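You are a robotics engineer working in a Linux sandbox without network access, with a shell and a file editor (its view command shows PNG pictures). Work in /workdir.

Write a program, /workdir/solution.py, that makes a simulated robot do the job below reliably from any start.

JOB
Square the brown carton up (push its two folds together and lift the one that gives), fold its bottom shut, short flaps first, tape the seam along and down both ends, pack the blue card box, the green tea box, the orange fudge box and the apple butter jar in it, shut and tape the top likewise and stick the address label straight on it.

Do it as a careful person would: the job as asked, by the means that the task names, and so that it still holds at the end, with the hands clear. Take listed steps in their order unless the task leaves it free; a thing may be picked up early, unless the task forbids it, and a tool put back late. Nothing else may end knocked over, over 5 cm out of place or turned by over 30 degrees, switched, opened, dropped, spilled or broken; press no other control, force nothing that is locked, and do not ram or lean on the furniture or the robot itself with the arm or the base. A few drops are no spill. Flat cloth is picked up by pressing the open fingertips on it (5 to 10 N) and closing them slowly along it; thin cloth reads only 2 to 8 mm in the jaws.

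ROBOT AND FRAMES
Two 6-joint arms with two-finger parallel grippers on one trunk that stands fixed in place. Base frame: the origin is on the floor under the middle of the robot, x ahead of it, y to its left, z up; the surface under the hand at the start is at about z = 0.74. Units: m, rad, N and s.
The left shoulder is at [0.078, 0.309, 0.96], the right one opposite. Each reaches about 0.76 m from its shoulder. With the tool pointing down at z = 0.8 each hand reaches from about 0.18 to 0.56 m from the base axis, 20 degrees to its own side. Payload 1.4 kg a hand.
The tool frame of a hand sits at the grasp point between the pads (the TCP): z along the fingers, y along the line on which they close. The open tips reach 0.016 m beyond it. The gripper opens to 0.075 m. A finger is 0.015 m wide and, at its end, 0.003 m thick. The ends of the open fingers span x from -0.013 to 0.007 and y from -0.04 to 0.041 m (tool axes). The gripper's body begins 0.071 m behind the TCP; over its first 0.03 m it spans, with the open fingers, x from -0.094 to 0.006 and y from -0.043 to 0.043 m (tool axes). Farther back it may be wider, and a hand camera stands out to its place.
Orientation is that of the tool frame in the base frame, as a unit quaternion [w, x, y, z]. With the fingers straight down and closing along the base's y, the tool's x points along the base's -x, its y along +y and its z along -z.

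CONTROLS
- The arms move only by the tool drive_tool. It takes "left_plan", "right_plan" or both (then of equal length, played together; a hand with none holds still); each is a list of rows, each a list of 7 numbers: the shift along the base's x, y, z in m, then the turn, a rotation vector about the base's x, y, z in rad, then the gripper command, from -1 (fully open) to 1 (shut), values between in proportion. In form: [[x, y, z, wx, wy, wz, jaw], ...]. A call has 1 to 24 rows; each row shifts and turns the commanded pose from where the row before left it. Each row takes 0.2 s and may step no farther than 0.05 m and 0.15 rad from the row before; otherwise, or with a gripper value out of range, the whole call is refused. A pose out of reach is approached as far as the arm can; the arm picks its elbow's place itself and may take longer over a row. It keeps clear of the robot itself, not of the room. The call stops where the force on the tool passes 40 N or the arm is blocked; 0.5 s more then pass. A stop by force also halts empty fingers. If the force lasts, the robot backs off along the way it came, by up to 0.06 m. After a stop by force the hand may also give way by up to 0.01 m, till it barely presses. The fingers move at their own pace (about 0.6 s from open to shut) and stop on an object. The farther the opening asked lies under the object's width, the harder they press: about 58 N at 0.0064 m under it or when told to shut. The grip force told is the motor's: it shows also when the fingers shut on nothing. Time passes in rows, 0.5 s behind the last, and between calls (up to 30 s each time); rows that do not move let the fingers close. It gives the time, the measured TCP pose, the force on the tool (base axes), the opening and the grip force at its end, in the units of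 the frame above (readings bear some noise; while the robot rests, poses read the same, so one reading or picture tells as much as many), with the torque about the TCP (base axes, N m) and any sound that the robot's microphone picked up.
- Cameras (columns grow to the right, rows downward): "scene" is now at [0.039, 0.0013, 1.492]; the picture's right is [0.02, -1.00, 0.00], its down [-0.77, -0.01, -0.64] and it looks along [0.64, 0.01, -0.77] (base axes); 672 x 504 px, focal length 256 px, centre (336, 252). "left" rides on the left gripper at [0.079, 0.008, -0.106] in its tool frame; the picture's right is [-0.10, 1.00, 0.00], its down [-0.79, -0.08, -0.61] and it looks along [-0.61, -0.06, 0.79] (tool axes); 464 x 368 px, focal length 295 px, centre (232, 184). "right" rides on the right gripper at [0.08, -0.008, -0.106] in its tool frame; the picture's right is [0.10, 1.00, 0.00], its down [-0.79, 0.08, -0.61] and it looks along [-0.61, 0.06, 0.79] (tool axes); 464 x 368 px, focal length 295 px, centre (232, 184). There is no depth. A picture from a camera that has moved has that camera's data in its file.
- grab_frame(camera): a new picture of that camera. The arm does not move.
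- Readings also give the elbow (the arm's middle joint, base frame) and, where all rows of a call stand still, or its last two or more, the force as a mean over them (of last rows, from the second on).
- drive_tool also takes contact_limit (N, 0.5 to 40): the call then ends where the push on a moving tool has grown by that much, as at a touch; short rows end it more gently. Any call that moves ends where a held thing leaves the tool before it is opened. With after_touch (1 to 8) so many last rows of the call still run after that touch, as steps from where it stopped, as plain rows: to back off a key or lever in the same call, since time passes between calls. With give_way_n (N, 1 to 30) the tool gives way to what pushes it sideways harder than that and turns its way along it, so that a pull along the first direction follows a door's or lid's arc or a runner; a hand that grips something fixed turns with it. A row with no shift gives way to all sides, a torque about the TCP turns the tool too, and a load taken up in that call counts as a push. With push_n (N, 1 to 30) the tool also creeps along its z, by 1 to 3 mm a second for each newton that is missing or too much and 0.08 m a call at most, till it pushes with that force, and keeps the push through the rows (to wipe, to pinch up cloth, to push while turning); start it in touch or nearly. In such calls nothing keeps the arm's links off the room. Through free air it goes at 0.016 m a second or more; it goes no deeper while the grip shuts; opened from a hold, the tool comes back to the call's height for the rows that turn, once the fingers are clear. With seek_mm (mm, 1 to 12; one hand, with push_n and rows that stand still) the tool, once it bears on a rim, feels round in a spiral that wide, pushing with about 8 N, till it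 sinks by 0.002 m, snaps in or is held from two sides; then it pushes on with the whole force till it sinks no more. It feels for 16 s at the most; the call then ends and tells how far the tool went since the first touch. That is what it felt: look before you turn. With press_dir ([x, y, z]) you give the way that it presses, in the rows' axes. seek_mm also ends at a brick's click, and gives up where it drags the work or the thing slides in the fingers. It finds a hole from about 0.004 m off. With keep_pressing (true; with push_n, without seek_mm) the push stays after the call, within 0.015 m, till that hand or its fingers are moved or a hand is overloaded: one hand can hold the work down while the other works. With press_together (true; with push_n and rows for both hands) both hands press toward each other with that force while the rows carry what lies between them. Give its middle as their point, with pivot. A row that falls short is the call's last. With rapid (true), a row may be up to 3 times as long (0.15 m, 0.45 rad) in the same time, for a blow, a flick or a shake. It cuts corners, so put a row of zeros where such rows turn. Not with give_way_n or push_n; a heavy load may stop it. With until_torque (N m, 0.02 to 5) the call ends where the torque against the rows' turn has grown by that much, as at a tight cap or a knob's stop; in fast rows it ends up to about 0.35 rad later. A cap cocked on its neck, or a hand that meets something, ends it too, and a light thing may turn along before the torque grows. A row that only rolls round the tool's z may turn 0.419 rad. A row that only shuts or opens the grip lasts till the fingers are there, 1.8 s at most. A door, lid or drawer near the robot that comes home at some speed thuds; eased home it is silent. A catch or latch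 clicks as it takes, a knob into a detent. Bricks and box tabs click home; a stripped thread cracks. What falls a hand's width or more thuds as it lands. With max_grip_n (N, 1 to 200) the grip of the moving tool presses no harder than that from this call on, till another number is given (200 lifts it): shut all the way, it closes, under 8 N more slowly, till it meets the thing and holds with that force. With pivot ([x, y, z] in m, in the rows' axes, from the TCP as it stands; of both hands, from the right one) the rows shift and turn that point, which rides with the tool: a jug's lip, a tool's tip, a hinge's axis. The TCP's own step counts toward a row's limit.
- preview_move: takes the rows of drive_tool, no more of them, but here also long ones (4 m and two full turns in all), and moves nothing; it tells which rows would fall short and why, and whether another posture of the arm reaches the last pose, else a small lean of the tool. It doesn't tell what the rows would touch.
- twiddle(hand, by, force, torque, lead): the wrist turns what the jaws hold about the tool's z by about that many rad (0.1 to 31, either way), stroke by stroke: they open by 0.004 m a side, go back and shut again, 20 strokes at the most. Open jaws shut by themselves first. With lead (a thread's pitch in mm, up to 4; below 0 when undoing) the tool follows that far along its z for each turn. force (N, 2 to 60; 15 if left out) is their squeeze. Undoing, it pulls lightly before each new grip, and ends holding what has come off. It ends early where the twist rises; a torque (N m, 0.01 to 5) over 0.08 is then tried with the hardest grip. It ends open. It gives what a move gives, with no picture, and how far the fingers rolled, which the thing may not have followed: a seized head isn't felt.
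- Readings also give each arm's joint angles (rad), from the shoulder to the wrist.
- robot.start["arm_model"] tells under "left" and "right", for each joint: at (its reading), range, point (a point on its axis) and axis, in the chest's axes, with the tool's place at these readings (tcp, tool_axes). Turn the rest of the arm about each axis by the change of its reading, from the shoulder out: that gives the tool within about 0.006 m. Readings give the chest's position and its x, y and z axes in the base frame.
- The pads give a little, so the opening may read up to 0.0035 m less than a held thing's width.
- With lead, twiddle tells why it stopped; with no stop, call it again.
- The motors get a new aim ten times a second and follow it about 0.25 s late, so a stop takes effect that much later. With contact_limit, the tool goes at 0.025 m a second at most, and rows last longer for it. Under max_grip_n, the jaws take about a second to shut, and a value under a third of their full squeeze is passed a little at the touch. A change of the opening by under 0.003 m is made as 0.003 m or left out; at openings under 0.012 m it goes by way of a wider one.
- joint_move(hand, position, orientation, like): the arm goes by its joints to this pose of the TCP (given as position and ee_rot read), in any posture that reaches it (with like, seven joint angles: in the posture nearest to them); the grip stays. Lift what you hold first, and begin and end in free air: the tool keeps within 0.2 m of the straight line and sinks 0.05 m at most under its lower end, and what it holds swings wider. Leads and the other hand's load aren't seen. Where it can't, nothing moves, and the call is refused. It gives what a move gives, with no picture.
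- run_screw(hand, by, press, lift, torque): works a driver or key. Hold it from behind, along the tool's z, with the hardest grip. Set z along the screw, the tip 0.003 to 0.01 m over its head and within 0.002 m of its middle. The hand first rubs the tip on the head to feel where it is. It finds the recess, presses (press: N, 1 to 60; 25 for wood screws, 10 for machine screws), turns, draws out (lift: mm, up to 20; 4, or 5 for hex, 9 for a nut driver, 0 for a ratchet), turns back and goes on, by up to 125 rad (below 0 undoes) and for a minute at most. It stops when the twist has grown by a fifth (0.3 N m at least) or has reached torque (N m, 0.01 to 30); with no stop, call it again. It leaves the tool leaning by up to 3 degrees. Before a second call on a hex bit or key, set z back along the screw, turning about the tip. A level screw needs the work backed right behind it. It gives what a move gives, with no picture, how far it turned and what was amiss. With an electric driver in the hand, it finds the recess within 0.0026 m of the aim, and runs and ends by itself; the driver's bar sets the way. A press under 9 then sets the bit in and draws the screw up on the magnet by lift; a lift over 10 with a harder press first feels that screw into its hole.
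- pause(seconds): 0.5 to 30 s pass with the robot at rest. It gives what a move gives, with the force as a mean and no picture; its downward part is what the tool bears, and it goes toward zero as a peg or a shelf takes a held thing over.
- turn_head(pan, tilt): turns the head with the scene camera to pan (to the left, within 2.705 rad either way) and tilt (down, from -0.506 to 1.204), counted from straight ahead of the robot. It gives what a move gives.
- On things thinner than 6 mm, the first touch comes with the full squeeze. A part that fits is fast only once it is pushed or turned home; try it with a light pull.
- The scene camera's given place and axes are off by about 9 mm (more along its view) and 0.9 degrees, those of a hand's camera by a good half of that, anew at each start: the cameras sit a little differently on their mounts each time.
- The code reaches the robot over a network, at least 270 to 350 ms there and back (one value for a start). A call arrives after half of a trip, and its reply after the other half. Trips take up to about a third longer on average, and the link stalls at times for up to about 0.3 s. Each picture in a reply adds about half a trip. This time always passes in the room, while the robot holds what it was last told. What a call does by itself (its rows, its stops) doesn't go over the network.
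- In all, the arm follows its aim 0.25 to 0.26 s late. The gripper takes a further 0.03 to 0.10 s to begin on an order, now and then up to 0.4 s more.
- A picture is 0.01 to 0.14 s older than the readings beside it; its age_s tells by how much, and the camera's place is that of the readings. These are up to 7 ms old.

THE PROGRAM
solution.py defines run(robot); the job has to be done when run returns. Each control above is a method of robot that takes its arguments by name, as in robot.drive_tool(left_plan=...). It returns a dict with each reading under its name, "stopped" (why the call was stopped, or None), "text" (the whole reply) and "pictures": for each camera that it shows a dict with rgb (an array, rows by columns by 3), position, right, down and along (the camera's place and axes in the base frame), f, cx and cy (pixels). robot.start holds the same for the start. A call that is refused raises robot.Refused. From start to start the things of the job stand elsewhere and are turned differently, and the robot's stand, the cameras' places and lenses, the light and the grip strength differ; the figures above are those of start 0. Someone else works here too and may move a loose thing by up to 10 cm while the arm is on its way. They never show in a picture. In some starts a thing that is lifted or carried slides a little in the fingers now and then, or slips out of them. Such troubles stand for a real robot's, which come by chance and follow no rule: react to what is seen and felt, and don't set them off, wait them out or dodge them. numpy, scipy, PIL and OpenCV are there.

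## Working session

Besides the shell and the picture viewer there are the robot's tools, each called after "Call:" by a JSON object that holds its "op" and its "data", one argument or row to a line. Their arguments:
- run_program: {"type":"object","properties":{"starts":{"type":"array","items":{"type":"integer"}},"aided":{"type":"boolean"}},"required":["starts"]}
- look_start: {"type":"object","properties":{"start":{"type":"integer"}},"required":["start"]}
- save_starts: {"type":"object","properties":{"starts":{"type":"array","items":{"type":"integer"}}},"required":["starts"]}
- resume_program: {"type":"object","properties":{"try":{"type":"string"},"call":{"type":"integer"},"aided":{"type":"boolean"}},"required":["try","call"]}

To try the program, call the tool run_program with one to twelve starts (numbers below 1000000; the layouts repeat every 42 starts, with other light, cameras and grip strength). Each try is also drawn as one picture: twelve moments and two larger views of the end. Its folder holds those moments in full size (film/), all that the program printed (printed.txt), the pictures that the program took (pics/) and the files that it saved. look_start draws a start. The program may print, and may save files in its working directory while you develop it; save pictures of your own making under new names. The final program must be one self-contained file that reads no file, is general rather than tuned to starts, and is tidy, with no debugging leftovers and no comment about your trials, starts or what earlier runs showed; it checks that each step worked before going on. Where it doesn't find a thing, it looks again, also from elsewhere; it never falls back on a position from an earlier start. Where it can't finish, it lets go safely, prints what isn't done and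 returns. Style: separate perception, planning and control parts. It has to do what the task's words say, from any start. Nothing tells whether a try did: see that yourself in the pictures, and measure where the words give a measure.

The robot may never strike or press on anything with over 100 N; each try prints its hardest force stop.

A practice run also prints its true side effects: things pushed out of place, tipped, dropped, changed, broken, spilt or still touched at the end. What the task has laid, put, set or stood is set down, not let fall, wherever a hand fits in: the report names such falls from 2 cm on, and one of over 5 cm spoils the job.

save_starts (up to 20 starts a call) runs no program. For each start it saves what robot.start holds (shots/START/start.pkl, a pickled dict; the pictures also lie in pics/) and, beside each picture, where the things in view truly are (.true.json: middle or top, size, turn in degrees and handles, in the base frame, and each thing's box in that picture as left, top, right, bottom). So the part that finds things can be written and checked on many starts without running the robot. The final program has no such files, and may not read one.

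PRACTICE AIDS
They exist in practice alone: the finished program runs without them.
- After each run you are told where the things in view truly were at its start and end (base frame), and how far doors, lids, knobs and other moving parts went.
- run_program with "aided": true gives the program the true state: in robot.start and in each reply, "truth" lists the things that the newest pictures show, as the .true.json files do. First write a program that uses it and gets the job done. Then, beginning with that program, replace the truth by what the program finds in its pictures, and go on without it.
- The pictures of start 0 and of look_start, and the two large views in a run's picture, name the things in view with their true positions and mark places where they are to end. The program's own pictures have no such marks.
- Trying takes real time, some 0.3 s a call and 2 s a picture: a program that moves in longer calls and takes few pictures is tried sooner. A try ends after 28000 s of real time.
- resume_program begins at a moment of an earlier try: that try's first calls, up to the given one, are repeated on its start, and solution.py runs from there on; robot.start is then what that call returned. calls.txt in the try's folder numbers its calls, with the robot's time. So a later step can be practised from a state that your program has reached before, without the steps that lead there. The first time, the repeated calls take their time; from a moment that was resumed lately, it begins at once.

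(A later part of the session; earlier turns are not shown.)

```bash
cd /workdir && cat src/70_control.py; cat t_short.py; grep -n "meet the robot" runs/113_start117/calls.txt | cut -c1-200 | head
```

```text
# ======================================================================================
# Control
# ======================================================================================

class Driver:
    """Moves the arms along paths. A push is made by aiming beyond the place with the soft joints."""

    def __init__(self, robot):
        self.robot = robot
        self.reading = dict(robot.start)
        self.heard = Counter()
        self.aim = {arm: self.read_pose(arm) for arm in ARMS}       # what the robot has last been told
        self.key = {arm: Path(arm, self.where(arm), self.pose(arm).axes, self.gap(arm)) for arm in ARMS}
        self.bias, self.give = dict.fromkeys(ARMS, NIL), dict.fromkeys(ARMS, NIL)
        self.load = dict.fromkeys(ARMS)         # weight and its centre in the tool frame
        self.bracing = None                     # the arm that takes up the other's push, till the next move

    def joints(self, arm):
        return np.array(self.reading[f'{arm.name}_joint angles'])[[0, 1, 3, 4, 5, 6]]

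    def pose(self, arm):
        return Frame(*arm.chain(self.joints(arm))[:2])

    def read_pose(self, arm):
        """The pose as the robot reckons it, in which its rows count."""
        w, x, y, z = self.reading[f'{arm.name}_ee_rot']
        return Frame(V(*self.reading[f'{arm.name}_position']), Rotation.from_quat([x, y, z, w]).as_matrix())

    def gap(self, arm):
        return self.reading[f'{arm.name}_finger_gap']

    def is_parked(self, arm):
        return np.abs(self.joints(arm) - Arm.PARKED).max() < 0.15

    def where(self, arm, spot=TIP):
        return self.pose(arm).place(spot)

    def here(self, arm):
        """The hand's measured pose as a path of one key."""
        key, pose = self.key[arm], self.pose(arm)
        return replace(key, points=pose.place(key.spot), turns=pose.axes, pushes=NIL)

    def error(self, arm):
        """From where the hand's spot is to where it should be."""
        key = self.key[arm]
        return key.points[0] - self.where(arm, key.spot)

    def restart(self, arm):
        """Go on from where the hand is."""
        self.key[arm], self.bias[arm], self.give[arm] = self.here(arm), NIL, NIL

    def call(self, name, **arguments):
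        try:
            reply = getattr(self.robot, name)(**arguments)
        except self.robot.Refused as refusal:
            raise Setback(f'{name} was refused: {refusal}') from None
        self.reading.update(reply)
        self.heard.update((reply.get('heard') or '').split(', '))
        return reply

    def pause(self, seconds):
        self.call('pause', seconds=seconds)

    def command(self, paths, **options):
        """Send the keys of the paths, which are close together, as rows."""
        if self.bracing and all(path.arm is not self.bracing for path in paths):
            paths = [*paths, self.key[self.bracing][[0] * len(paths[0])]]
        courses, self.bracing = {}, None
        for path in paths:
            arm = path.arm
            joints = replace(path, pushes=path.pushes + self.bias[arm]).aims()[0]
            if self.load[arm]:
                weight, centre = self.load[arm]
                joints = joints + weight * arm.jacobian(path.joints()[0], centre)[..., 2] / Arm.STIFFNESS
            tcp, turns = arm.ideal(joints.clip(Arm.LOW + (0.02, 0.02, 0.4, 0.02, 0.1, 0.02), Arm.HIGH - 0.02))[:2]
            courses[arm] = (Path(arm, self.aim[arm].origin, self.aim[arm].axes, path.gaps[0], spot=NIL)
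                            + Path(arm, tcp, turns, path.gaps, spot=NIL))
        counts = np.max([course.steps(0.048) for course in courses.values()], 0)
        courses = {arm: course[:1] + course.divided(counts) for arm, course in courses.items()}
        for first in range(0, counts.sum(), 24):
            plans = {}
            for arm, course in courses.items():
                part = course[first:first + 25]
                plans[f'{arm.name}_plan'] = np.c_[np.diff(part.points, axis=0),
                                                  turn_between(part.turns[:-1], part.turns[1:]),
                                                  np.clip(1 - 2 * part.gaps[1:] / OPEN, -1, 1)].tolist()
            reply = self.call('drive_tool', **plans, **options)
            if reply['stopped']:
                for arm in ARMS:
                    self.aim[arm] = self.read_pose(arm)
                    self.restart(arm)
                raise Setback(reply['stopped'])
            short = re.findall(r'(\w+) hand out of reach.*?row (\d+).*?short by ([\d.]+) m and ([\d.]+) rad', reply['text'])
            for arm, course in courses.items():
                self.note_aim(arm, course[first:first + 25], short)
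            if short:
                raise Shortfall(short[0][0])
        for path in paths:
            self.key[path.arm] = path[-1:].shifted(-self.give[path.arm])

    def note_aim(self, arm, rows, short):
        """The robot's aim stays where the rows got to; a row that falls short is the last, and is gone only in part."""
        if short:
            rows = rows[:int(short[0][1]) + 1]
            self.restart(arm)
        shift, turn = rows.points[-2] - rows.points[-1], turn_between(rows.turns[-1], rows.turns[-2])
        lacking = max([0, *(min(max(float(metres) / (length(shift) + 1e-3), float(angle) / (length(turn) + 0.05)), 1)
                            for name, _, metres, angle in short if name == arm.name)])
        self.aim[arm] = Frame(rows.points[-1] + lacking * shift, turn_of(lacking * turn) @ rows.turns[-1])

    def follow(self, *paths, step=0.02, every=200, steer=(), press=(), guard=None, until=None):
        """Go along the paths together, looking at the readings after every so many rows.

        Arms in steer are brought back to their paths. Arms in press are steered across their push
        and go along it as far as it takes to keep it up. A lag over guard is a setback, and the
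        sound named in until ends the move.
        """
        courses = [self.key[path.arm] + path for path in paths]
        if any(course[1:].joints()[1].min() < -0.02 for course in courses):
            raise Setback('the move is out of reach')
        counts = np.max([course.steps(step) for course in courses], 0)
        courses = [course.divided(counts) for course in courses]
        for first in range(0, counts.sum(), every):
            for course in courses:
                self.swing_bias(course.arm, course.pushes[first])
            self.command([course[first:first + every].shifted(self.give[course.arm]) for course in courses])
            for path in paths:
                if guard and length(self.error(path.arm)) > guard:
                    raise Setback(f'the {path.arm.name} hand met something')
                if path.arm in steer or path.arm in press:
                    self.correct(path.arm, path.arm in press)
            if until in self.heard:
                break

    def bear(self, path, guard=0.025, keep=0.6):
        """Push a stiff crease along a path, and wait where it lags. The other hand takes up the push.

        Of what had to be added to the push at one key, only a share is kept for the next.
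        """
        arm, holder = path.arm, other(path.arm)
        course = self.key[arm] + path
        course = course.divided(course.steps(0.012))
        self.felt(holder)
        held = self.key[holder].shifted(-self.error(holder) * (1, 1, 0))
        share = 0.8 * (length(held.pushes[0]) > 1 or 0.001 < self.gap(holder) < 0.01)
        for key in (course[i:i + 1] for i in range(len(course))):
            self.swing_bias(arm, key.pushes[0])
            self.bias[arm] = keep * self.bias[arm]
            for _ in range(4):
                back = share * (key.pushes + self.bias[arm]) * (1, 1, 0)
                self.command([key, replace(held, pushes=held.pushes - back)])
                self.bracing, self.key[holder], lag = holder, held, length(self.error(arm))
                self.correct(arm)
                self.correct(holder, pressing=True)
                self.give[holder] = NIL
                if lag < 0.009:
                    break
            if lag > guard:
                raise Setback(f'the {arm.name} hand met something')

    def swing_bias(self, arm, push):
        """What a push has lacked turns along with it."""
        before = self.key[arm].pushes[0]
        if min(length(before), length(push)) > 1 and before @ push > 0:
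            self.bias[arm] = turn_of(np.cross(before, push) / length(before) / length(push)) @ self.bias[arm]

    def correct(self, arm, pressing=False):
        key, error = self.key[arm], self.error(arm)
        directions = np.eye(3)
        self.give[arm] = NIL
        if pressing and length(key.pushes[0]) > 1:
            normal, *across = np.linalg.svd(key.pushes)[2]
            directions = np.array(across)
            self.bias[arm] = self.bias[arm] - normal * (self.bias[arm] @ normal)
            self.give[arm] = -normal * np.clip(error @ normal, -0.025, 0.025)
        jacobian = arm.jacobian(self.joints(arm), key.spot) @ directions.T
        softness = jacobian.T @ (jacobian / Arm.STIFFNESS[:, None])
        bias = self.bias[arm] + 0.6 * np.linalg.solve(softness, directions @ error) @ directions
        self.bias[arm] = bias * min(1, (4 if pressing else 7) / max(length(bias), 1e-9))

    def felt(self, arm):
        """How far off its path a pressing hand has met the surface; it goes on from there."""
        give, self.give[arm] = self.give[arm], NIL
        self.key[arm] = self.key[arm].shifted(give)
        return give

    def settle(self, *arms, within=0.0015, tries=5):
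        """Work off what friction leaves between free hands and their places."""
        for _ in range(tries):
            off = [arm for arm in arms if length(self.error(arm)) > within]
            if not off:
                break
            for arm in off:
                self.correct(arm)
            self.command([self.key[arm] for arm in off])

    def relax(self, *arms):
        """Stop pushing and stay where the hands are."""
        for arm in arms:
            self.bias[arm] = self.give[arm] = NIL
            self.key[arm] = replace(self.here(arm), pushes=self.key[arm].pushes)
        self.follow(*[self.here(arm) for arm in arms])

    def unload(self, arm):
        self.load[arm], self.key[arm] = None, replace(self.key[arm], held=None)

    def grip(self, arm, gap, force=200):
        """Move the fingers alone and tell the opening that they come to."""
        self.key[arm] = replace(self.key[arm], gaps=gap)
        jaw = float(np.clip(1 - 2 * gap / OPEN, -1, 1))
        self.call('drive_tool', **{f'{arm.name}_plan': [[0] * 6 + [jaw]]}, max_grip_n=force)
        return self.gap(arm)

    def travel(self, path, room):
        """Go through free air to the first key of a path."""
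        arm, goal = path.arm, replace(path[:1], pushes=NIL)
        room = room.solid().beside(self.here(other(arm)))
        gap = max(goal.gaps[0], self.gap(arm)) if goal.held is None else self.gap(arm)
        postures = [self.joints(arm), *room.route(arm, self.joints(arm), goal.joints()[0][0], gap, goal.held)]
        stride = 0.11 if goal.held is None else 0.07
        joints = np.concatenate([[*np.linspace(a, b, int(np.abs(b - a).max() / stride) + 2)[1:], b]
                                 for a, b in zip(postures, postures[1:])])
        tcp, turns = arm.chain(joints)[:2]
        clear = np.r_[room.clearance(arm, joints[:-1], gap) > 0.025, True]
        gaps = np.where(clear.cumsum() > 0, goal.gaps[0], self.key[arm].gaps[0])    # the jaws wait till they are clear
        self.bias[arm] = self.give[arm] = NIL
        self.command([replace(goal, points=tcp + turns @ goal.spot, turns=turns, gaps=gaps)])
        pose, aim = self.read_pose(arm), self.aim[arm]
        off, skew = pose.origin - aim.origin, turn_between(aim.axes, pose.axes)
        if goal.held is None and length(off) < 0.04:
            share = 0.9 if length(off) > 0.008 or length(skew) > 0.06 else 0.3
            self.aim[arm] = Frame(aim.origin + share * off, turn_of(share * skew) @ aim.axes)


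import core as c, dv, numpy as np, pickle, sys
from core import *
run,s=sys.argv[1],int(sys.argv[2])
for st,L in dv.logs(run,s): pass
dv.view_of(L[-1])
K={k[0]:k for k in pickle.load(open(f'runs/{run}_start{s}/calls.pkl','rb'))}
for n in map(int,sys.argv[3:]):
    r=K[n][2]; B={}
    for a in ARMS:
        q=dv.joints(r,a); x,rad=B[a]=a.balls(q,r[a.name+'_finger_gap'],ideal=True)
        d=np.minimum(PLATFORM.distance(x),TRUNK.distance(x))-rad; i=np.argsort(d)[:4]
        print(n,a.name,np.round(q,2).tolist(),[(int(j),int(d[j]*1000),np.int32(x[j]*1000).tolist()) for j in i],len(HAND))
    D=length(B[LEFT][0][:,None]-B[RIGHT][0])-B[LEFT][1][:,None]-B[RIGHT][1]; i,j=np.unravel_index(np.argsort(D,None)[:4],D.shape)
    print('  arms',[(int(a),int(b),int(D[a,b]*1000)) for a,b in zip(i,j)])
```

```bash
cd /workdir && cat src/20_robot.py src/50_planning.py
```

```text
# ======================================================================================
# Robot model
# ======================================================================================

DOWN = np.diag([-1.0, 1.0, -1.0])       # fingers down, closing along y, camera toward the robot
TIP = V(0, 0, 0.016)                    # fingertips in the tool frame
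OPEN = 0.075
PLATFORM = BASE.box((-0.3, -0.45, 0.6), (0.16, 0.45, 0.893))
TRUNK = BASE.box((-0.1, -0.06, 0.8), (0.055, 0.06, 1.6))

# Balls round one half of a hand: x, y, z, radius and the share of the opening added to y.
HALF_HAND = np.array(
    [(0, .001, .013, .004, .5), (-.002, .003, -.003, .007, .5), (-.004, .005, -.022, .01, .5),
     (-.005, .009, -.042, .012, .5), (-.028, .008, -.048, .012, .5), (-.006, .011, -.06, .013, .5),
     (-.035, .011, -.062, .012, .5), (-.062, .011, -.066, .01, .5)]
    + [ball for x in (-.009, -.044, -.079)
       for ball in ((x, .03, -.086, .017, 0), (x, .016, -.08, .012, .5))])
HAND = np.vstack([np.stack([HALF_HAND, HALF_HAND * (1, -1, 1, 1, -1)], 1).reshape(-1, 5),
                  [(-.044, 0, -.115, .032, 0), (-.044, 0, -.15, .032, 0), (.08, 0, -.11, .018, 0),
                   (.045, 0, -.115, .009, 0), (.015, 0, -.115, .009, 0)]])
# The ends of the shut fingers: back and front edge, half the thickness and z of some sections.
SECTIONS = [np.array([(x, y, z) for x in (back, front) for y in (-half, half)])
            for back, front, half, z in ((-.005, .005, .002, .016), (-.011, .006, .004, .006),
                                         (-.028, .006, .011, -.019), (-.058, .006, .02, -.045))]
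SHUT_FINGERS = [np.vstack(pair) for pair in zip(SECTIONS, SECTIONS[1:])]
FINGER_BALLS = 8                        # the first balls of HAND cover the ends of the fingers
CAMERA_BALL = len(HAND) - 3


class Arm:
    """Kinematics and bulk of one arm; every method also takes stacks of poses.

    Joints are told as the motors read them. The links stand otherwise, by their sag and by errors
    (of each joint's zero, then of the arm's place) that are found by calibration.
    """

    LOW = V(-2.583, -1.536, 0.035, -1.536, 0.035, -2.059)
    HIGH = V(3.019, 2.059, 3.054, 1.536, 3.107, 2.059)
    STIFFNESS = V(80, 80, 80, 10, 10, 10)
    FLEX = V(0, 0.0008, 0.0009, 0.007, 0.017, 0)
    UPPER, FORE, CRANK, LINK = 0.264, np.hypot(0.245, 0.06), np.arctan2(0.06, 0.245), 0.074
    WRIST_TO_TCP = V(0.0439, 0, 0.1663)
    RADII = V(0.032, 0.035, 0.04, 0.075, 0.05, 0.033, 0.036, 0.03, *[0.04] * 6)
    PARKED = V(-1.5, -0.4, 1.95, 0.9, np.pi / 2, 0)

    def __init__(self, name, side):
        self.name, self.side = name, side
        self.root = V(0.06, 0.3 * side, 0.96)
        self.errors = np.zeros(9)
        self.caution = 0.0                  # more distance to keep from the robot itself

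    def sag(self, joints):
        _, lift, bend, nod, sway, _ = np.moveaxis(joints, -1, 0)
        pitch = lift + bend + nod - np.pi / 2
        at_nod = np.cos(pitch) * (1.09 + 0.62 * np.sin(sway))
        at_bend = at_nod + 4.9 * np.sin(lift + bend - self.CRANK)
        return self.FLEX * np.stack([0 * lift, at_bend + 8.4 * np.sin(lift), at_bend, at_nod,
                                     0.62 * np.cos(sway) * np.sin(pitch), 0 * lift], -1)

    def chain(self, joints, errors=None):
        """TCP, tool axes, and a point on and the direction of each joint's axis."""
        errors = self.errors if errors is None else errors
        tcp, turn, points, axes = self.ideal(joints + errors[:6] + self.sag(joints))
        return tcp + errors[6:], turn, points + errors[6:], axes

    def ideal(self, joints):
        """The chain as the robot reckons it."""
        swing, lift, bend, nod, sway, roll = np.moveaxis(joints, -1, 0)[..., None]
        out = turned(Rz(np.degrees(-self.side * swing[..., 0])), V(1, 0, 0))
        across = np.cross(UP, out)
        shoulder = self.root + 0.02 * out
        elbow = shoulder + self.UPPER * (np.sin(lift) * out + np.cos(lift) * UP)
        fore = lift + bend - self.CRANK
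        knuckle = elbow + self.FORE * (np.sin(fore) * out + np.cos(fore) * UP)
        pitch = lift + bend + nod - np.pi / 2
        link, top = np.cos(pitch) * out - np.sin(pitch) * UP, np.sin(pitch) * out + np.cos(pitch) * UP
        wrist = knuckle + self.LINK * link
        z = np.sin(sway) * link - self.side * np.cos(sway) * across
        x = -np.cos(roll) * top - self.side * np.sin(roll) * np.cross(top, z)
        turn = np.stack([x, np.cross(z, x), z], -1)
        points = np.stack([self.root + 0 * out, shoulder, elbow, knuckle, wrist, wrist], -2)
        axes = np.stack([-self.side * UP + 0 * out, across, across, across,
                         self.side * top, -self.side * z], -2)
        return wrist + turn @ self.WRIST_TO_TCP, turn, points, axes

    def solve(self, tcp, turn):
        """Joint angles for a pose, and their margin from the limits (below 0: out of reach)."""
        wrist = tcp - turn @ self.WRIST_TO_TCP - self.root - self.errors[6:]
        swing = np.arctan2(wrist[..., 1], wrist[..., 0])
        out = vectors(np.cos(swing), np.sin(swing), 0)
        x, z = turn[..., 0], turn[..., 2]
        sway = np.arcsin(np.clip((z * np.cross(UP, out)).sum(-1), -1, 1))
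        pitch = np.arctan2(-z[..., 2], (z * out).sum(-1))
        far = length(wrist[..., :2]) - 0.02 - self.LINK * np.cos(pitch)
        high = wrist[..., 2] + self.LINK * np.sin(pitch)
        span = np.hypot(far, high)
        cosine = (span ** 2 - self.UPPER ** 2 - self.FORE ** 2) / (2 * self.UPPER * self.FORE)
        bend = np.arccos(np.clip(cosine, -1, 1))
        lift = np.arctan2(far, high) - np.arctan2(self.FORE * np.sin(bend),
                                                  self.UPPER + self.FORE * np.cos(bend))
        top = out * np.sin(pitch)[..., None] + UP * np.cos(pitch)[..., None]
        roll = np.arctan2((x * np.cross(top, z)).sum(-1), -(x * top).sum(-1))
        joints = np.stack([-self.side * swing, lift, bend + self.CRANK,
                           pitch - lift - bend - self.CRANK + np.pi / 2,
                           np.pi / 2 + self.side * sway, -self.side * roll], -1)
        joints = joints - self.errors[:6] - self.sag(joints)
        margin = np.minimum(joints - self.LOW, self.HIGH - joints).min(-1)
        margin = np.minimum(margin, (self.UPPER + self.FORE - 0.004 - span) * 10)
        return joints, np.minimum(margin, (length(wrist[..., :2]) - 0.08) * 5)

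    def jacobian(self, joints, spot):
        """Shift of a spot on the tool for each joint (6 by 3)."""
        tcp, turn, points, axes = self.chain(joints)
        return np.cross(axes, (tcp + turn @ spot)[..., None, :] - points)

    def balls(self, joints, gap=0.0, held=None, ideal=False):
        """Centres and radii of balls round the hand, what it holds and the arm, in this order."""
        tcp, turn, points, axes = self.ideal(joints) if ideal else self.chain(joints)
        carried = HAND[:, :4] + np.outer(HAND[:, 4], V(0, gap, 0, 0))
        if held is not None:
            carried = np.vstack([carried, np.c_[held, np.full(len(held), 0.004)]])
        _, shoulder, elbow, knuckle, wrist, _ = np.moveaxis(points, -2, 0)
        bow = np.cross(knuckle - elbow, axes[..., 2, :]) * 0.055 / self.FORE
        top = self.side * axes[..., 4, :]
        links = [wrist, (wrist + knuckle) / 2, knuckle, elbow, elbow + bow,
                 wrist + 0.04 * top, wrist + 0.07 * top, 0.75 * wrist + 0.25 * knuckle + 0.06 * top]
        links += [elbow + (knuckle - elbow) * t + bow * (1 - t) for t in (0.15, 0.35, 0.55, 0.75)]
        links += [shoulder + (elbow - shoulder) * t for t in (0.5, 0.75)]
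        centres = tcp[..., None, :] + carried[:, :3] @ np.swapaxes(turn, -1, -2)
        return (np.concatenate([centres, np.stack(links, -2)], -2),
                np.r_[carried[:, 3], self.RADII])

    def leeway(self, aims, gap=0.0, held=None):
        """How far a command stays from those that the robot, by its own reckoning, holds to meet its body."""
        centres, radii = self.balls(aims, gap, held, ideal=True)
        radii[CAMERA_BALL] += 0.012
        return (np.minimum(PLATFORM.distance(centres), TRUNK.distance(centres)) - radii).min(-1) - self.caution


LEFT, RIGHT = ARMS = Arm('left', 1), Arm('right', -1)


def other(arm):
    return RIGHT if arm is LEFT else LEFT


# ======================================================================================
# Planning: paths, reach and clearance
# ======================================================================================

@dataclass
class Path:
    """Course of one spot of a hand, with the tool's axes, the opening and the push at each key.

    Arrays with one more leading axis hold variants of the same course.
    """
    arm: Arm
    points: np.ndarray
    turns: np.ndarray
    gaps: np.ndarray = 0.0
    pushes: np.ndarray = (0, 0, 0)
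    spot: np.ndarray = tuple(TIP)
    held: np.ndarray = None             # points, in the tool frame, of what the hand holds

    def __post_init__(self):
        self.spot = np.asarray(self.spot, float)
        shape = np.broadcast_shapes((1,), np.shape(self.points)[:-1], np.shape(self.turns)[:-2],
                                    np.shape(self.gaps), np.shape(self.pushes)[:-1])
        for name, tail in (('points', (3,)), ('turns', (3, 3)), ('gaps', ()), ('pushes', (3,))):
            setattr(self, name, np.broadcast_to(np.asarray(getattr(self, name), float), shape + tail))

    def __len__(self):
        return len(self.points)

    def __getitem__(self, keys):
        return replace(self, points=self.points[keys], turns=self.turns[keys],
                       gaps=self.gaps[keys], pushes=self.pushes[keys])

    def __add__(self, later):
        """This course and then a later one, both told by the later one's spot."""
        first = replace(self, points=self.tcp() + self.turns @ later.spot)
        return replace(later, **{name: np.concatenate([getattr(first, name), getattr(later, name)])
                                 for name in ('points', 'turns', 'gaps', 'pushes')})

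    def tcp(self):
        return self.points - self.turns @ self.spot

    def shifted(self, shift, **changes):
        return replace(self, points=self.points + shift, **changes)

    def within(self, frame):
        """The course, told in a frame or in one frame for each key, in the base frame."""
        return replace(self, points=frame.place(self.points), turns=frame.axes @ self.turns,
                       pushes=turned(frame.axes, self.pushes))

    def joints(self):
        return self.arm.solve(self.tcp(), self.turns)

    def aims(self):
        """Joint angles to command so that the soft joints give the pushes, and their margin."""
        joints, margin = self.joints()
        if self.pushes.any():
            joints = joints + turned(self.arm.jacobian(joints, self.spot), self.pushes) / Arm.STIFFNESS
            margin = np.minimum(margin, np.minimum(joints - Arm.LOW, Arm.HIGH - joints).min(-1))
        return joints, margin

    def steps(self, step):
        """How many rows each leg between two keys needs."""
        return np.ceil(np.max([length(np.diff(self.points, axis=0)) / step,
                               length(turn_between(self.turns[:-1], self.turns[1:])) / min(0.13, 8 * step),
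                               length(np.diff(self.pushes, axis=0)) / 2.5,
                               np.ones(len(self) - 1)], 0) - 1e-6).astype(int)

    def divided(self, counts):
        """The course after its first key, with each leg cut into so many equal parts."""
        leg = np.repeat(np.arange(len(counts)), counts)
        part = np.concatenate([np.arange(1, n + 1) / n for n in counts])[:, None]
        swing = turn_between(self.turns[leg], self.turns[leg + 1]) * part

        def between(values):
            return values[leg] + (values[leg + 1] - values[leg]) * part
        return replace(self, points=between(self.points), turns=turn_of(swing) @ self.turns[leg],
                       gaps=between(self.gaps[:, None])[:, 0], pushes=between(self.pushes))

    def swept(self):
        """Balls (x, y, z, radius) that the arm fills along the course."""
        centres, radii = self.arm.balls(self.joints()[0], self.gaps.max(), self.held)
        return np.c_[centres.reshape(-1, 3), np.tile(radii, len(self))]


@dataclass
class Room:
    """What an arm has to keep clear of. Finger ends and held things may meet the touched boxes."""
    boxes: list
    touched: list
    balls: list = ()                    # of the other arm: a radius and a tree of centres for each size

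    MARGIN, SELF_MARGIN = 0.03, 0.016   # what is liked, and what the robot keeps between its arms

    def holding(self, *boxes):
        return replace(self, boxes=[*self.boxes, *boxes])

    def touching(self, *boxes):
        return replace(self, touched=[*self.touched, *boxes])

    def solid(self):
        return replace(self.holding(*self.touched), touched=[])

    def beside(self, *paths):
        """The room with the other arm on the given paths."""
        balls = np.vstack([np.empty((0, 4))] + [path.swept() for path in paths])
        sizes = np.ceil(balls[:, 3] / 0.0045) * 0.0045
        return replace(self, balls=[(balls[sizes == size, 3].max(), cKDTree(balls[sizes == size, :3]))
                                    for size in np.unique(sizes)])

    def space(self, points):
        """How far points stay from what may not be touched."""
        return np.min([box.distance(points) for box in (PLATFORM, *self.boxes)], 0)

    def clearance(self, arm, joints, gap=0.0, held=None, aims=None):
        centres, radii = arm.balls(joints, gap, held)
        shy = np.ones(len(radii), bool)
        shy[:FINGER_BALLS] = shy[len(HAND):-len(Arm.RADII)] = False
        least = arm.leeway(joints if aims is None else aims, gap, held)
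        for boxes, some in ((self.boxes, slice(None)), (self.touched, shy)):
            for box in boxes:
                least = np.minimum(least, (box.distance(centres[..., some, :]) - radii[some]).min(-1))
        for radius, tree in self.balls:
            apart = tree.query(centres, distance_upper_bound=radius + 0.09)[0]
            least = np.minimum(least, (apart - radii).min(-1) - radius - self.SELF_MARGIN - LEFT.caution - RIGHT.caution)
        return least

    def route(self, arm, start, goal, gap, held):
        """Postures, ending with the goal, between which the arm can go straight in joint space."""
        weights = V(0.4, 0.4, 0.3, 0.22, 0.18, 0.12)
        ends = np.array([start, goal])
        at_ends = self.clearance(arm, ends, gap, held) - 0.002

        def apart(first, second):
            return length((first - second) * weights)

        def free(first, second, widening):
            first, second = np.broadcast_arrays(np.atleast_2d(first), np.atleast_2d(second))
            parts = np.linspace(0, 1, int(apart(first, second).max() / 0.02) + 3)[:, None]
            postures = first[:, None] + (second - first)[:, None] * parts
            wanted = np.minimum(self.MARGIN, (at_ends + widening * apart(postures[..., None, :], ends)).min(-1))
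            return (self.clearance(arm, postures, gap, held) >= wanted).all(-1)

        if free(start, goal, 0.15)[0]:
            return [goal]
        random = np.random.default_rng(0)
        for widening, spread in itertools.product((0.15, 0.06, 0.01), (0.25, 0.45, 0.7, 0.35)):
            vias = start + (goal - start) * random.uniform(-0.2, 1.2, (160, 1)).clip(0, 1)
            vias = vias + spread * (random.normal(size=(160, 6)) - V(0, 0.6, 0.3, 0, 0, 0))
            vias = vias.clip(Arm.LOW + (0.1, 0.5, 0.5, 0.1, 0.4, 0.1), Arm.HIGH - (0.1, 0.1, 0.3, 0.1, 0.4, 0.1))
            vias = vias[(arm.solve(*arm.chain(vias)[:2])[1] > 0.05)
                        & (self.clearance(arm, vias, gap, held) > self.MARGIN)][:60]
            if not len(vias):
                continue
            first, last = vias[free(start, vias, widening)], vias[free(goal, vias, widening)]
            ways = apart(start, first)[:, None] + apart(first[:, None], last) + apart(last, goal)
            i, j = np.unravel_index(np.argsort(ways, None)[:60], ways.shape)
            for k in np.flatnonzero(free(first[i], last[j], widening))[:1] if len(i) else ():
                return [first[i[k]], last[j[k]], goal]
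        raise Setback(f'the {arm.name} arm finds no free way')


@dataclass
class Plan:
    """The paths of a step, what they cost, and the points through which its things are moved."""
    paths: list = field(default_factory=list)
    cost: float = 0.0
    moved: list = field(default_factory=list)

    def __iter__(self):
        return iter(self.paths)

    def __add__(self, other):
        return Plan(self.paths + other.paths, self.cost + other.cost, self.moved + other.moved)

    def swept(self):
        """Balls (x, y, z, radius) that arms and things fill in this step."""
        return np.vstack([path.swept() for path in self.paths]
                         + [np.c_[points.reshape(-1, 3), np.zeros(points.size // 3)] for points in self.moved])


def choices(*values):
    """Every combination of the values given, as columns that broadcast against a path's keys."""
    return np.array(list(itertools.product(*values)), float).T[..., None]


def tightness(clearance):
    return np.where(clearance > 0, 6 * np.maximum(1 - clearance / Room.MARGIN, 0) ** 2, np.inf)


def choose(costs, *phases):
    """The variant that is best in reach, clearance and its own cost over phases of room and path."""
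    arm = phases[0][1].arm
    margin = np.min([path.aims()[1].min(-1) for _, path in phases], 0)
    costs = np.ravel(costs) + 4 * np.maximum(1 - margin / 0.25, 0) ** 2
    order = [i for i in np.argsort(costs) if margin[i] > 0.02]
    choice, lowest = None, np.inf
    for some in (order[i:i + 12] for i in range(0, len(order), 12)):
        if costs[some[0]] >= lowest - 0.1:
            break
        clear = np.min([room.clearance(arm, path[some].joints()[0], path.gaps.max(), path.held, path[some].aims()[0]).min(-1)
                        for room, path in phases], 0)
        total = costs[some] + tightness(clear)
        if total.min() < lowest:
            choice, lowest = some[total.argmin()], total.min()
    if choice is None:
        raise Setback(f'the {arm.name} hand has no {"room" if order else "reach"} for the move')
    return Plan([path[choice] for _, path in phases], lowest)


def sweep(room, points):
    """The plan of moving a thing through the given points."""
    cost = float(tightness(room.space(points).min() - Carton.CARD))      # flat card may lie between the points
    if cost == np.inf:
        raise Setback('there is no room to move the thing')
    return Plan([], cost, [points])


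def cheapest(options, planner, compare=10):
    """The best option and its plan among the first few, by their own costs, that can be planned."""
    plans, trouble = [], Setback('there is no place for the move')
    for cost, option in sorted(options, key=lambda pair: pair[0]):
        try:
            plans.append((option, planner(option) + Plan(cost=cost)))
        except Setback as setback:
            trouble = setback
        if len(plans) == compare:
            break
    if not plans:
        raise trouble
    return min(plans, key=lambda pair: pair[1].cost)


def is_feasible(planner, *arguments):
    try:
        planner(*arguments)
    except Setback:
        return False
    return True


def by_either_hand(planner):
    return cheapest([(0, arm) for arm in ARMS], planner)[1]
```

```bash
cd /workdir && cat > t_cs.py <<'E'
import core as c, dv, numpy as np, pickle, sys, re
from core import *
for run,s in (('113',117),('113',115),('113',123)):
    K=pickle.load(open(f'runs/{run}_start{s}/calls.pkl','rb'))
    for i,k in enumerate(K[:140]):
        r=k[2]
        if r and 'out of reach' in str(r.get('text','')):
            m=re.search(r'(\w+) hand out of reach.*?(row \d+).*?(short by [^)]*)',r['text'])
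            a=LEFT if m[1]=='left' else RIGHT
            q=dv.joints(r,a)
            x,rad=a.balls(q,r[a.name+'_finger_gap'],ideal=True)
            d=np.minimum(PLATFORM.distance(x),TRUNK.distance(x))-rad; ii=np.argsort(d)[:3]
            print(s,k[0],m[1],m[2],len(k[1].get(a.name+'_plan',[])) if isinstance(k[1],dict) else k[1],m[3],np.round(q,2).tolist(),[(int(j),int(d[j]*1000),np.int32(x[j]*1000).tolist()) for j in ii],len(HAND))
E
OMP_NUM_THREADS=1 timeout 100 python t_cs.py; cat dv.py | head -70
```

```text
import pickle,glob,cv2,numpy as np
def logs(run,start='*'):
    for d in sorted(glob.glob(f'/workdir/runs/{run}_start{start}'),key=lambda d:int(d.split('start')[1])):
        try: L=pickle.load(open(d+'/log.pkl','rb'))
        except FileNotFoundError: continue
        for e in L: e['pic']['rgb']=cv2.imdecode(e['pic']['rgb'],1); e['T']={t['name']:t for t in e.get('truth') or []}
        import core as c; W={}
        for e in L: w=W.setdefault(e['camera'],[]); w.append(c.table_colour(c.Camera.of(e['pic']),e['pic']['rgb']) if len(w)<12 else w[len(w)%12]); e['white']=np.median(w,0)
        yield int(d.split('start')[1]),L
def mont(ims,c,name='a'):
    ims=list(ims)
    while len(ims)%c: ims.append(ims[0]*0)
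    cv2.imwrite(f'/workdir/v/{name}.png',np.vstack([np.hstack(ims[i:i+c]) for i in range(0,len(ims),c)])[...,::-1])
def pose(e,a):
    from core import Frame,V,Rotation
    w,x,y,z=e[a.name+'_ee_rot']; return Frame(V(*e[a.name+'_position']),Rotation.from_quat([x,y,z,w]).as_matrix())
def joints(e,a): return np.array(e[a.name+'_joint angles'])[[0,1,3,4,5,6]]
np.set_printoptions(precision=1,suppress=True,linewidth=200)
def view_of(e):
    """the view and state that the program had at a logged picture"""
    import core as c
    c.ROBOT=None; S=c.loads(e['state']); cam=c.Camera.of(e['pic']); C=c.Calibration(); C.unknowns=S['unknowns']
    for a,x in zip(c.ARMS,S['errors']): a.errors=x
    if e['camera']=='scene':
        v=c.View(C.camera(cam),e['pic']['rgb'],e['white']); v.hidden|=v.mask([c.PLATFORM.corners()],2)
        for a in c.ARMS: v.hide(*a.balls(joints(e,a),e[a.name+'_finger_gap']))
    else:
        a=c.LEFT if e['camera']=='left' else c.RIGHT; read=pose(e,a); true=c.Frame(*a.chain(joints(e,a))[:2])
        v=c.View(c.replace(cam,origin=true.place(read.local(cam.origin)),axes=true.axes@read.axes.T@cam.axes),e['pic']['rgb'],e['white'])
        x,r=a.balls(joints(e,a),e[a.name+'_finger_gap']); v.hide(x[:len(c.HAND)-5],r[:len(c.HAND)-5]-.004)
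    return v,S['scene']
def overlay(v,rgb,things,z=2,dim=True):
    im=cv2.resize(rgb,None,fx=z,fy=z,interpolation=cv2.INTER_CUBIC)
    if dim: m=cv2.resize(np.uint8(v.hidden),None,fx=z,fy=z)>0; im[m]=im[m]//2+np.uint8([0,0,60])
    for t,col in things:
        for h in (t.hulls() if t else []): cv2.polylines(im,[cv2.convexHull(np.int32((v.project(h)+.5)*z*16-8))],True,col,1,cv2.LINE_AA,4)
    return im
def check(run,step):
    """the job as it stood at a checkpoint"""
    import core as c
    c.ROBOT=None; c.DevJob=type('DevJob',(c.Job,),{}); c.DevEye=type('DevEye',(c.Eye,),{})
    C=pickle.load(open(sorted(glob.glob('/workdir/runs/%s*'%run))[-1]+'/checks.pkl','rb')); k,=[k for k in C if k.startswith(step)]
    job,err=c.loads(C[k][1])
    for a,x in zip(c.ARMS,err): a.errors=x
    return job
```

```bash
cd /workdir && cat src/hook.py | head -80; python - <<'E'
import pickle
K=pickle.load(open('runs/113_start117/calls.pkl','rb'))
print(len(K)); 
for k in K[:3]: print(k[0], type(k[1]), str(k[1])[:200], list(k[2].keys()) if k[2] else None, len(k))
E
head -30 runs/113_start117/calls.txt | cut -c1-160
```

```text
import pickle,base64,zlib,time,io,traceback
np.set_printoptions(precision=1,suppress=True,linewidth=200)
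CHECK=None; STOP=None; ORACLE=True; TRIES=1; TILT=''; PEEK=''; FINE=''; FIX=''
class Dev:
    def __init__(s,robot):
        s.robot=robot; s.start=robot.start; s.Refused=robot.Refused; s.n=CHECK[1] if CHECK else 0; s.log=[]; s.calls=[]; s.last=dict(robot.start); s.truth={}; s.note=''; s.checks={}; s.job=None
    def __getattr__(s,name):
        def f(**k):
            r=getattr(s.robot,name)(**k); s.n+=1; s.last.update(r)
            if 'out of reach' in r.get('text',''): print([l[:400] for l in r['text'].split('\n') if 'reach' in l])
            if r.get('truth'): s.truth={t['name']:t for t in r['truth']}
            s.calls.append((s.n,name,{a:b for a,b in r.items() if a not in('pictures','truth','text')},s.note))
            if name=='grab_frame':
                d={a:b for a,b in s.last.items() if a not in('pictures','arm_model','text')}; p=dict(r['pictures'][k['camera']])
                p['rgb']=cv2.imencode('.png',p['rgb'])[1]; d.update(pic=p,camera=k['camera'],n=s.n,note=s.note)
                if s.job: d['state']=dumps(dict(scene=s.job.eye.scene,unknowns=s.job.eye.calibration.unknowns,errors=[a.errors for a in ARMS],key=s.job.driver.key))
                s.log.append(d)
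            return r
        return f
    def save(s):
        pickle.dump(s.log,open('log.pkl','wb')); pickle.dump(s.calls,open('calls.pkl','wb')); pickle.dump(s.checks,open('checks.pkl','wb'))
def dumps(obj):
    class P(pickle.Pickler):
        def persistent_id(s,o):
            if isinstance(o,Arm): return o.name.upper()
            if isinstance(o,Dev): return 'ROBOT'
            if isinstance(o,type) and globals().get(o.__name__) is o and o.__module__==Arm.__module__: return o.__name__
    f=io.BytesIO(); P(f).dump(obj); return zlib.compress(f.getvalue())
def loads(blob):
    class U(pickle.Unpickler):
        def persistent_load(s,k): return globals()[k]
    return U(io.BytesIO(zlib.decompress(blob))).load()
def true_carton(T,like):
    sides=['back','right','front','left'] if like.tail_shut else ['front','right','back','left']; lead,tail=('top','bottom') if like.tail_shut else ('bottom','top')
    now=lambda k:T.get('brown carton '+k,{}).get('now'); ch={}
    if now('left wall') is not None: sh=now('left wall')
    elif now('back wall') is not None: sh=180-now('back wall')
    elif now('right wall') is not None: sh=now('right wall')
    else: sh=like.shear if not like.tail_shut else 90
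    ch['shear']=180-sh if like.tail_shut else sh
    for k,s in zip(('near','right','far','left'),sides):
        if now(f'{s} {lead} flap') is not None: ch[k]=now(f'{s} {lead} flap')
    best=None
    for standing in(False,True):
        c=replace(like,standing=standing,**ch); o=replace(c,x=0,y=0,yaw=0); P=o.panels(); A=[];B=[]
        for i,s in enumerate(sides):
            hinge=P[4+i,:2].mean(0); wall=P[i]; ax=wall[3]-wall[0]; ax=ax/length(ax); top=wall[2:].mean(0)
            for k,p in((f'{s} {lead} flap',hinge),(f'{s} {tail} flap',top-ax*(.101-.004*(i%2))),(f'{s} wall',top-ax*.0505)):
                t=T.get('brown carton '+k)
                if t: A.append(p); B.append(t['pivot'] if 'flap' in k else t['centre'])
        w=P[sides.index('front')]; ax=(w[3]-w[0])/length(w[3]-w[0]); mid=w[2:].mean(0)-ax*.0505; u=(w[1]-w[0])/length(w[1]-w[0]); I=T.get('brown carton inside')
        if 'brown carton' in T: A.append(mid); B.append(T['brown carton']['centre'])
        if len(A)<4 and I:
            p=mid+.0817*np.cross(ax,u)+.045*ax*(-1 if like.tail_shut else 1); yaw=like.yaw+wrapped(I['yaw']+90-like.yaw,180)
            for k in(-.1,.1): A.append(p+V(0,k,0)); B.append(I['top']+Rz(yaw)@V(0,k,0))
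        elif len(A)==1:
            yaw=like.yaw+wrapped(T['brown carton']['yaw']+90-like.yaw,180); A=[mid+V(0,k,0) for k in(-.1,.1)]; B=[B[0]+Rz(yaw)@V(0,k,0) for k in(-.1,.1)]
        if len(A)<2: return None,9
        A,B=np.array(A),np.array(B); r=least_squares(lambda q:(Frame.level(*q,0).place(A)-B).ravel(),[like.x,like.y,like.yaw],x_scale=[1,1,300]); e=np.abs(r.fun).max()
        if best is None or e<best[1]: best=replace(c,x=r.x[0],y=r.x[1],yaw=r.x[2]),e
        if standing and len(A)>3:
            R=Rotation.align_vectors(B-B.mean(0),A-A.mean(0))[0].as_matrix(); foot=B.mean(0)+R@(V(-.083,0,TABLE_Z)-A.mean(0)); global TILT
            TILT='ypr %d,%d,%d'%tuple(Rotation.from_matrix(R).as_euler('ZYX',degrees=True))+' foot %d,%d,%d'%tuple((foot-TABLE_Z*UP)*1000)
    return best
def true_thing(T,like):
    if isinstance(like,Good) and like.name in T: t=T[like.name]; return replace(like,x=t['centre'][0],y=t['centre'][1],yaw=0 if isinstance(like,Jar) else t['yaw'])
    if isinstance(like,Gun) and 'red tape gun' in T: t=T['red tape gun']; c=V(*t['centre'])+Rz(t['yaw'])@V(.1405,-.0495,0); return Gun(c[0],c[1],t['yaw'])
    if isinstance(like,Feeder) and 'address label' in T: t=T['address label']; c=V(*t['centre'])+Rz(t['yaw']+90)@V(.026,0,0); return Feeder(c[0],c[1],t['yaw']+90)
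def brief(c): return '%.0f %.0f %.0f'%(c.x*1000,c.y*1000,c.yaw)+(' %s s%.0f [%.0f %.0f %.0f %.0f]'%('up' if c.standing else 'ly',c.shear,c.near,c.right,c.far,c.left) if isinstance(c,Carton) else '')
def diff(a,b): return 'none' if a is None else '%.0f,%.0f,%.0f'%((a.x-b.x)*1000,(a.y-b.y)*1000,wrapped(a.yaw-b.yaw,180))
1028
1 <class 'str'> drive_tool ['stopped', 'time', 'left_position', 'left_ee_rot', 'left_force', 'left_wrist_torque', 'left_finger_gap', 'left_finger_force', 'left_joint angles', 'left_elbow', 'right_position', 'right_ee_rot', 'right_force', 'right_wrist_torque', 'right_finger_gap', 'right_finger_force', 'right_joint angles', 'right_elbow', "right joints allow a turn about the tool's z of", 'chest position', 'chest axes', 'head pan, tilt'] 4
2 <class 'str'> drive_tool ['stopped', 'time', 'left_position', 'left_ee_rot', 'left_force', 'left_wrist_torque', 'left_finger_gap', 'left_finger_force', 'left_joint angles', 'left_elbow', 'right_position', 'right_ee_rot', 'right_force', 'right_wrist_torque', 'right_finger_gap', 'right_finger_force', 'right_joint angles', 'right_elbow', "left joints allow a turn about the tool's z of", 'chest position', 'chest axes', 'head pan, tilt'] 4
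3 <class 'str'> turn_head ['stopped', 'time', 'left_position', 'left_ee_rot', 'left_force', 'left_wrist_torque', 'left_finger_gap', 'left_finger_force', 'left_joint angles', 'left_elbow', 'right_position', 'right_ee_rot', 'right_force', 'right_wrist_torque', 'right_finger_gap', 'right_finger_force', 'right_joint angles', 'right_elbow', 'chest position', 'chest axes', 'head pan, tilt'] 4
1 4.3 s drive_tool
2 9.5 s drive_tool
3 10.8 s turn_head
4 11.1 s grab_frame
5 17.1 s drive_tool
6 22.5 s drive_tool
7 22.8 s grab_frame
8 28.6 s drive_tool
9 28.9 s grab_frame
10 33.5 s drive_tool
11 33.8 s grab_frame
12 39.6 s drive_tool
13 41.4 s drive_tool
14 41.7 s grab_frame
15 46.0 s drive_tool
16 46.3 s grab_frame
17 52.0 s drive_tool
18 52.3 s grab_frame
19 58.0 s drive_tool
20 58.3 s grab_frame
21 62.5 s drive_tool
22 62.8 s grab_frame
23 68.8 s drive_tool
24 73.8 s drive_tool
25 78.1 s drive_tool
26 78.3 s grab_frame
27 83.4 s drive_tool
28 83.7 s grab_frame
29 87.6 s drive_tool
30 87.9 s grab_frame
```

```bash
cd /workdir && cat > t_cs.py <<'E'
import core as c, dv, numpy as np, pickle, sys, re
from core import *
run,s,lo,hi=sys.argv[1],*map(int,sys.argv[2:5])
K=pickle.load(open(f'runs/{run}_start{s}/calls.pkl','rb'))
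for k in K[lo:hi]:
    r=k[2]
    if k[1]!='drive_tool': print(k[0],k[1]); continue
    out=[]
    for a in ARMS:
        q=dv.joints(r,a)
        if np.abs(q-Arm.PARKED).max()<.15: out.append('P'); continue
        x,rad=a.balls(q,r[a.name+'_finger_gap'],ideal=True)
        d=np.minimum(PLATFORM.distance(x),TRUNK.distance(x))-rad; ii=np.argsort(d)[:2]
        out.append(str(np.round(q,2).tolist())+str([(int(j),int(d[j]*1000),np.int32(x[j]*1000).tolist()) for j in ii]))
    print(k[0],*out)
E
OMP_NUM_THREADS=1 timeout 100 python t_cs.py 113 117 22 100 | grep -v grab_frame
```

```text
23 [-0.44, 0.23, 1.55, 0.69, 1.06, -0.72][(45, 155, [105, 321, 1088]), (36, 209, [132, 334, 1217])] P
24 P P
25 P [-1.1, 0.25, 1.65, 1.32, 0.7, -0.33][(30, 152, [170, -478, 1060]), (45, 154, [84, -347, 1087])]
27 P [0.78, -0.01, 2.19, 0.04, 0.99, -0.04][(30, 86, [239, -85, 960]), (31, 126, [252, -75, 991])]
29 P [-0.17, -0.19, 2.28, 1.1, 1.19, -1.43][(2, 87, [252, -310, 909]), (4, 87, [251, -315, 927])]
31 P [-0.01, -0.47, 2.39, 1.0, 1.31, -0.24][(0, 63, [223, -265, 914]), (1, 63, [224, -267, 914])]
32 P [-0.01, -0.47, 2.39, 1.0, 1.31, -0.25][(0, 63, [223, -265, 914]), (1, 63, [224, -267, 914])]
33 P [-0.01, -0.47, 2.39, 1.0, 1.31, -0.26][(0, 62, [223, -266, 914]), (1, 63, [224, -268, 914])]
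34 P [-0.06, -0.56, 2.22, 1.28, 1.31, -0.3][(1, 81, [200, -274, 968]), (0, 81, [199, -272, 968])]
35 P [-1.29, -0.42, 2.0, 0.95, 1.53, -0.06][(36, 80, [35, -215, 1200]), (37, 93, [32, -203, 1254])]
36 P P
38 [-0.25, 0.64, 1.54, 1.16, 0.47, 1.12][(45, 133, [155, 324, 1066]), (46, 188, [193, 334, 1119])] P
39 [0.06, 0.9, 1.42, 1.24, 0.19, 1.4][(45, 110, [183, 292, 1041]), (46, 164, [234, 289, 1082])] P
41 [0.83, 0.8, 0.92, 1.26, 0.83, 1.44][(36, 93, [201, 144, 1143]), (37, 117, [197, 148, 1198])] P
43 [0.77, 1.01, 0.92, 0.29, 1.12, 0.16][(45, 97, [154, 208, 1030]), (36, 117, [234, 130, 1101])] P
44 [0.77, 1.02, 0.94, 0.19, 1.16, 0.06][(45, 96, [155, 208, 1029]), (36, 118, [235, 130, 1099])] P
46 [-0.06, -0.54, 2.44, 0.8, 0.88, -0.24][(30, 77, [145, 291, 988]), (3, 105, [250, 211, 959])] P
47 [-0.05, -0.54, 2.44, 0.8, 0.88, -0.24][(30, 77, [145, 291, 988]), (3, 105, [250, 211, 959])] P
48 [-0.05, -0.54, 2.44, 0.8, 0.88, -0.24][(30, 77, [145, 291, 988]), (3, 105, [250, 211, 959])] P
49 [-0.14, -0.62, 2.27, 1.13, 0.85, -0.35][(0, 119, [228, 216, 995]), (1, 119, [227, 215, 996])] P
50 P P
51 P P
53 [-0.26, 0.65, 1.51, 1.2, 0.47, 1.1][(45, 132, [156, 325, 1065]), (46, 187, [194, 335, 1117])] P
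54 [0.05, 0.92, 1.39, 1.28, 0.2, 1.37][(45, 109, [184, 293, 1039]), (46, 162, [237, 290, 1079])] P
56 [-0.05, -0.28, 2.26, 0.9, 0.74, 0.09][(30, 127, [164, 255, 1038]), (0, 129, [267, 175, 971])] P
57 [-0.07, -0.52, 2.44, 0.83, 0.85, -0.18][(30, 84, [138, 284, 995]), (1, 101, [249, 200, 948])] P
58 [-0.08, -0.51, 2.43, 0.84, 0.85, -0.17][(30, 84, [138, 284, 995]), (1, 100, [249, 200, 948])] P
59 [-0.08, -0.51, 2.43, 0.84, 0.85, -0.17][(30, 85, [138, 284, 996]), (1, 101, [249, 200, 949])] P
60 [-0.18, -0.58, 2.24, 1.19, 0.82, -0.3][(0, 120, [223, 214, 1000]), (1, 121, [222, 213, 1001])] P
61 P P
62 P P
64 [-0.25, 0.64, 1.52, 1.18, 0.47, 1.12][(45, 132, [155, 324, 1065]), (46, 188, [194, 334, 1118])] P
65 [0.06, 0.89, 1.42, 1.23, 0.19, 1.43][(45, 111, [182, 292, 1043]), (46, 165, [233, 289, 1084])] P
67 [-0.04, -0.19, 2.21, 0.92, 0.7, 0.18][(0, 142, [277, 166, 979]), (30, 142, [178, 246, 1052])] P
68 [-0.07, -0.51, 2.44, 0.83, 0.85, -0.18][(30, 83, [139, 284, 994]), (1, 101, [249, 199, 947])] P
69 [-0.06, -0.51, 2.44, 0.82, 0.86, -0.16][(30, 84, [139, 282, 995]), (1, 101, [250, 198, 947])] P
70 [-0.06, -0.51, 2.44, 0.82, 0.86, -0.16][(30, 84, [139, 282, 995]), (1, 101, [250, 198, 947])] P
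71 [-0.14, -0.57, 2.26, 1.14, 0.83, -0.25][(0, 120, [227, 210, 997]), (1, 120, [227, 209, 998])] P
72 P P
73 P P
75 [-0.19, -0.56, 2.43, 0.83, 0.93, -0.21][(30, 83, [139, 302, 994]), (2, 110, [258, 249, 958])] P
76 [-0.18, -0.56, 2.44, 0.83, 0.92, -0.21][(30, 83, [139, 301, 994]), (2, 110, [257, 244, 958])] P
77 [-0.18, -0.56, 2.44, 0.83, 0.93, -0.2][(30, 84, [138, 300, 995]), (2, 109, [256, 245, 958])] P
78 [-0.18, -0.56, 2.43, 0.83, 0.93, -0.2][(30, 84, [139, 300, 995]), (2, 110, [256, 245, 959])] P
79 [-0.3, -0.62, 2.24, 1.18, 0.88, -0.33][(36, 125, [-67, 260, 1174]), (0, 126, [233, 246, 1000])] P
80 P P
82 [-0.2, -0.56, 2.44, 0.83, 0.93, -0.22][(30, 82, [139, 304, 993]), (2, 110, [258, 251, 957])] P
83 [-0.2, -0.56, 2.44, 0.83, 0.93, -0.22][(30, 82, [139, 304, 993]), (2, 110, [258, 251, 957])] P
84 [-0.22, -0.56, 2.44, 0.84, 0.93, -0.22][(30, 82, [138, 306, 993]), (2, 111, [258, 255, 957])] P
85 [-0.23, -0.56, 2.44, 0.84, 0.93, -0.22][(30, 83, [138, 306, 994]), (2, 110, [258, 256, 957])] P
86 [-0.35, -0.62, 2.25, 1.17, 0.9, -0.34][(36, 118, [-66, 253, 1174]), (0, 123, [235, 259, 995])] P
87 P P
89 [0.0, 0.2, 2.63, -1.16, 1.22, 1.72][(35, 111, [264, 300, 1003]), (34, 141, [301, 300, 999])] P
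91 [0.25, -0.44, 2.79, -0.1, 0.84, 1.9][(20, 93, [243, 190, 965]), (24, 94, [259, 212, 942])] P
93 [0.76, 1.04, 0.88, 0.23, 1.16, 0.07][(45, 93, [156, 207, 1026]), (36, 121, [239, 128, 1092])] P
95 [0.83, 0.82, 0.9, 1.2, 0.87, 1.33][(36, 95, [203, 142, 1140]), (45, 117, [138, 213, 1050])] P
96 [0.84, 0.81, 0.9, 1.28, 0.85, 1.44][(36, 93, [200, 143, 1142]), (37, 116, [196, 148, 1197])] P
98 [0.2, 0.34, 1.5, 0.91, 0.81, -1.16][(45, 151, [123, 287, 1084]), (36, 170, [166, 278, 1208])] P
99 [0.09, 0.28, 1.6, 0.85, 0.8, -1.61][(45, 153, [116, 294, 1086]), (36, 176, [152, 291, 1213])] P
```

```bash
cd /workdir && cat > t_sh.py <<'E'
import core as c, dv, numpy as np, pickle, sys, re, glob
from core import *
rows=[]
for d in sorted(glob.glob('runs/11[03]_start*'))+sorted(glob.glob('runs/109_start*')):
    K=pickle.load(open(d+'/calls.pkl','rb'))
    K=[k for k in K if k[1]=='drive_tool']
    for a in ARMS:
        q=np.array([dv.joints(k[2],a) for k in K])
        x,rad=a.balls(q,0.04,ideal=True); sh=a.ideal(q)[2][:,1]
        D=length(x[:,:len(HAND)]-sh[:,None])-rad[:len(HAND)]
        i=D.min(1).argmin(); j=D[i].argmin()
        late=np.array([k[3]!='' and not k[3].startswith('check') for k in K])
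        rows.append((D[i,j],d[5:],a.name,K[i][0],K[i][3][:20],j,np.int32((x[i,j]-sh[i])*1000).tolist(), int(D[late].min()*1000) if late.any() else 0))
for r in sorted(rows)[:16]: print('%d'%(r[0]*1000),*r[1:])
print(sorted(r[-1] for r in rows)[:12])
E
OMP_NUM_THREADS=1 timeout 200 python t_sh.py
```

```text
43 109_start100 right 48 check the arms again 30 [55, -5, 27] 128
44 113_start115 right 42 check the arms again 30 [58, -4, 21] 130
48 113_start117 right 31 check the arms again 30 [42, -15, 49] 132
50 113_start117 left 85 check the arms again 30 [59, 2, 34] 160
50 109_start96 left 90 check the arms again 30 [62, -7, 27] 163
56 113_start123 left 8 check the arms again 30 [71, -13, 16] 160
65 110_start103 right 49 check the arms again 30 [80, 0, 21] 134
66 109_start93 right 50 check the arms again 30 [82, 0, 20] 125
70 109_start101 left 8 check the arms again 24 [81, 0, 31] 139
71 113_start120 left 8 check the arms again 24 [83, 0, 30] 122
73 113_start115 left 61 check the arms again 24 [85, -2, 28] 131
73 109_start100 left 8 check the arms again 24 [84, 0, 31] 160
87 109_start90 right 34 check the arms again 27 [70, -56, 40] 162
87 109_start96 right 181 check the arms again 27 [69, -58, 41] 146
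88 109_start95 right 39 check the arms again 30 [66, -55, 62] 127
90 109_start101 right 40 check the arms again 30 [66, -57, 62] 139
[108, 110, 115, 118, 119, 122, 122, 125, 125, 126, 126, 127]
```

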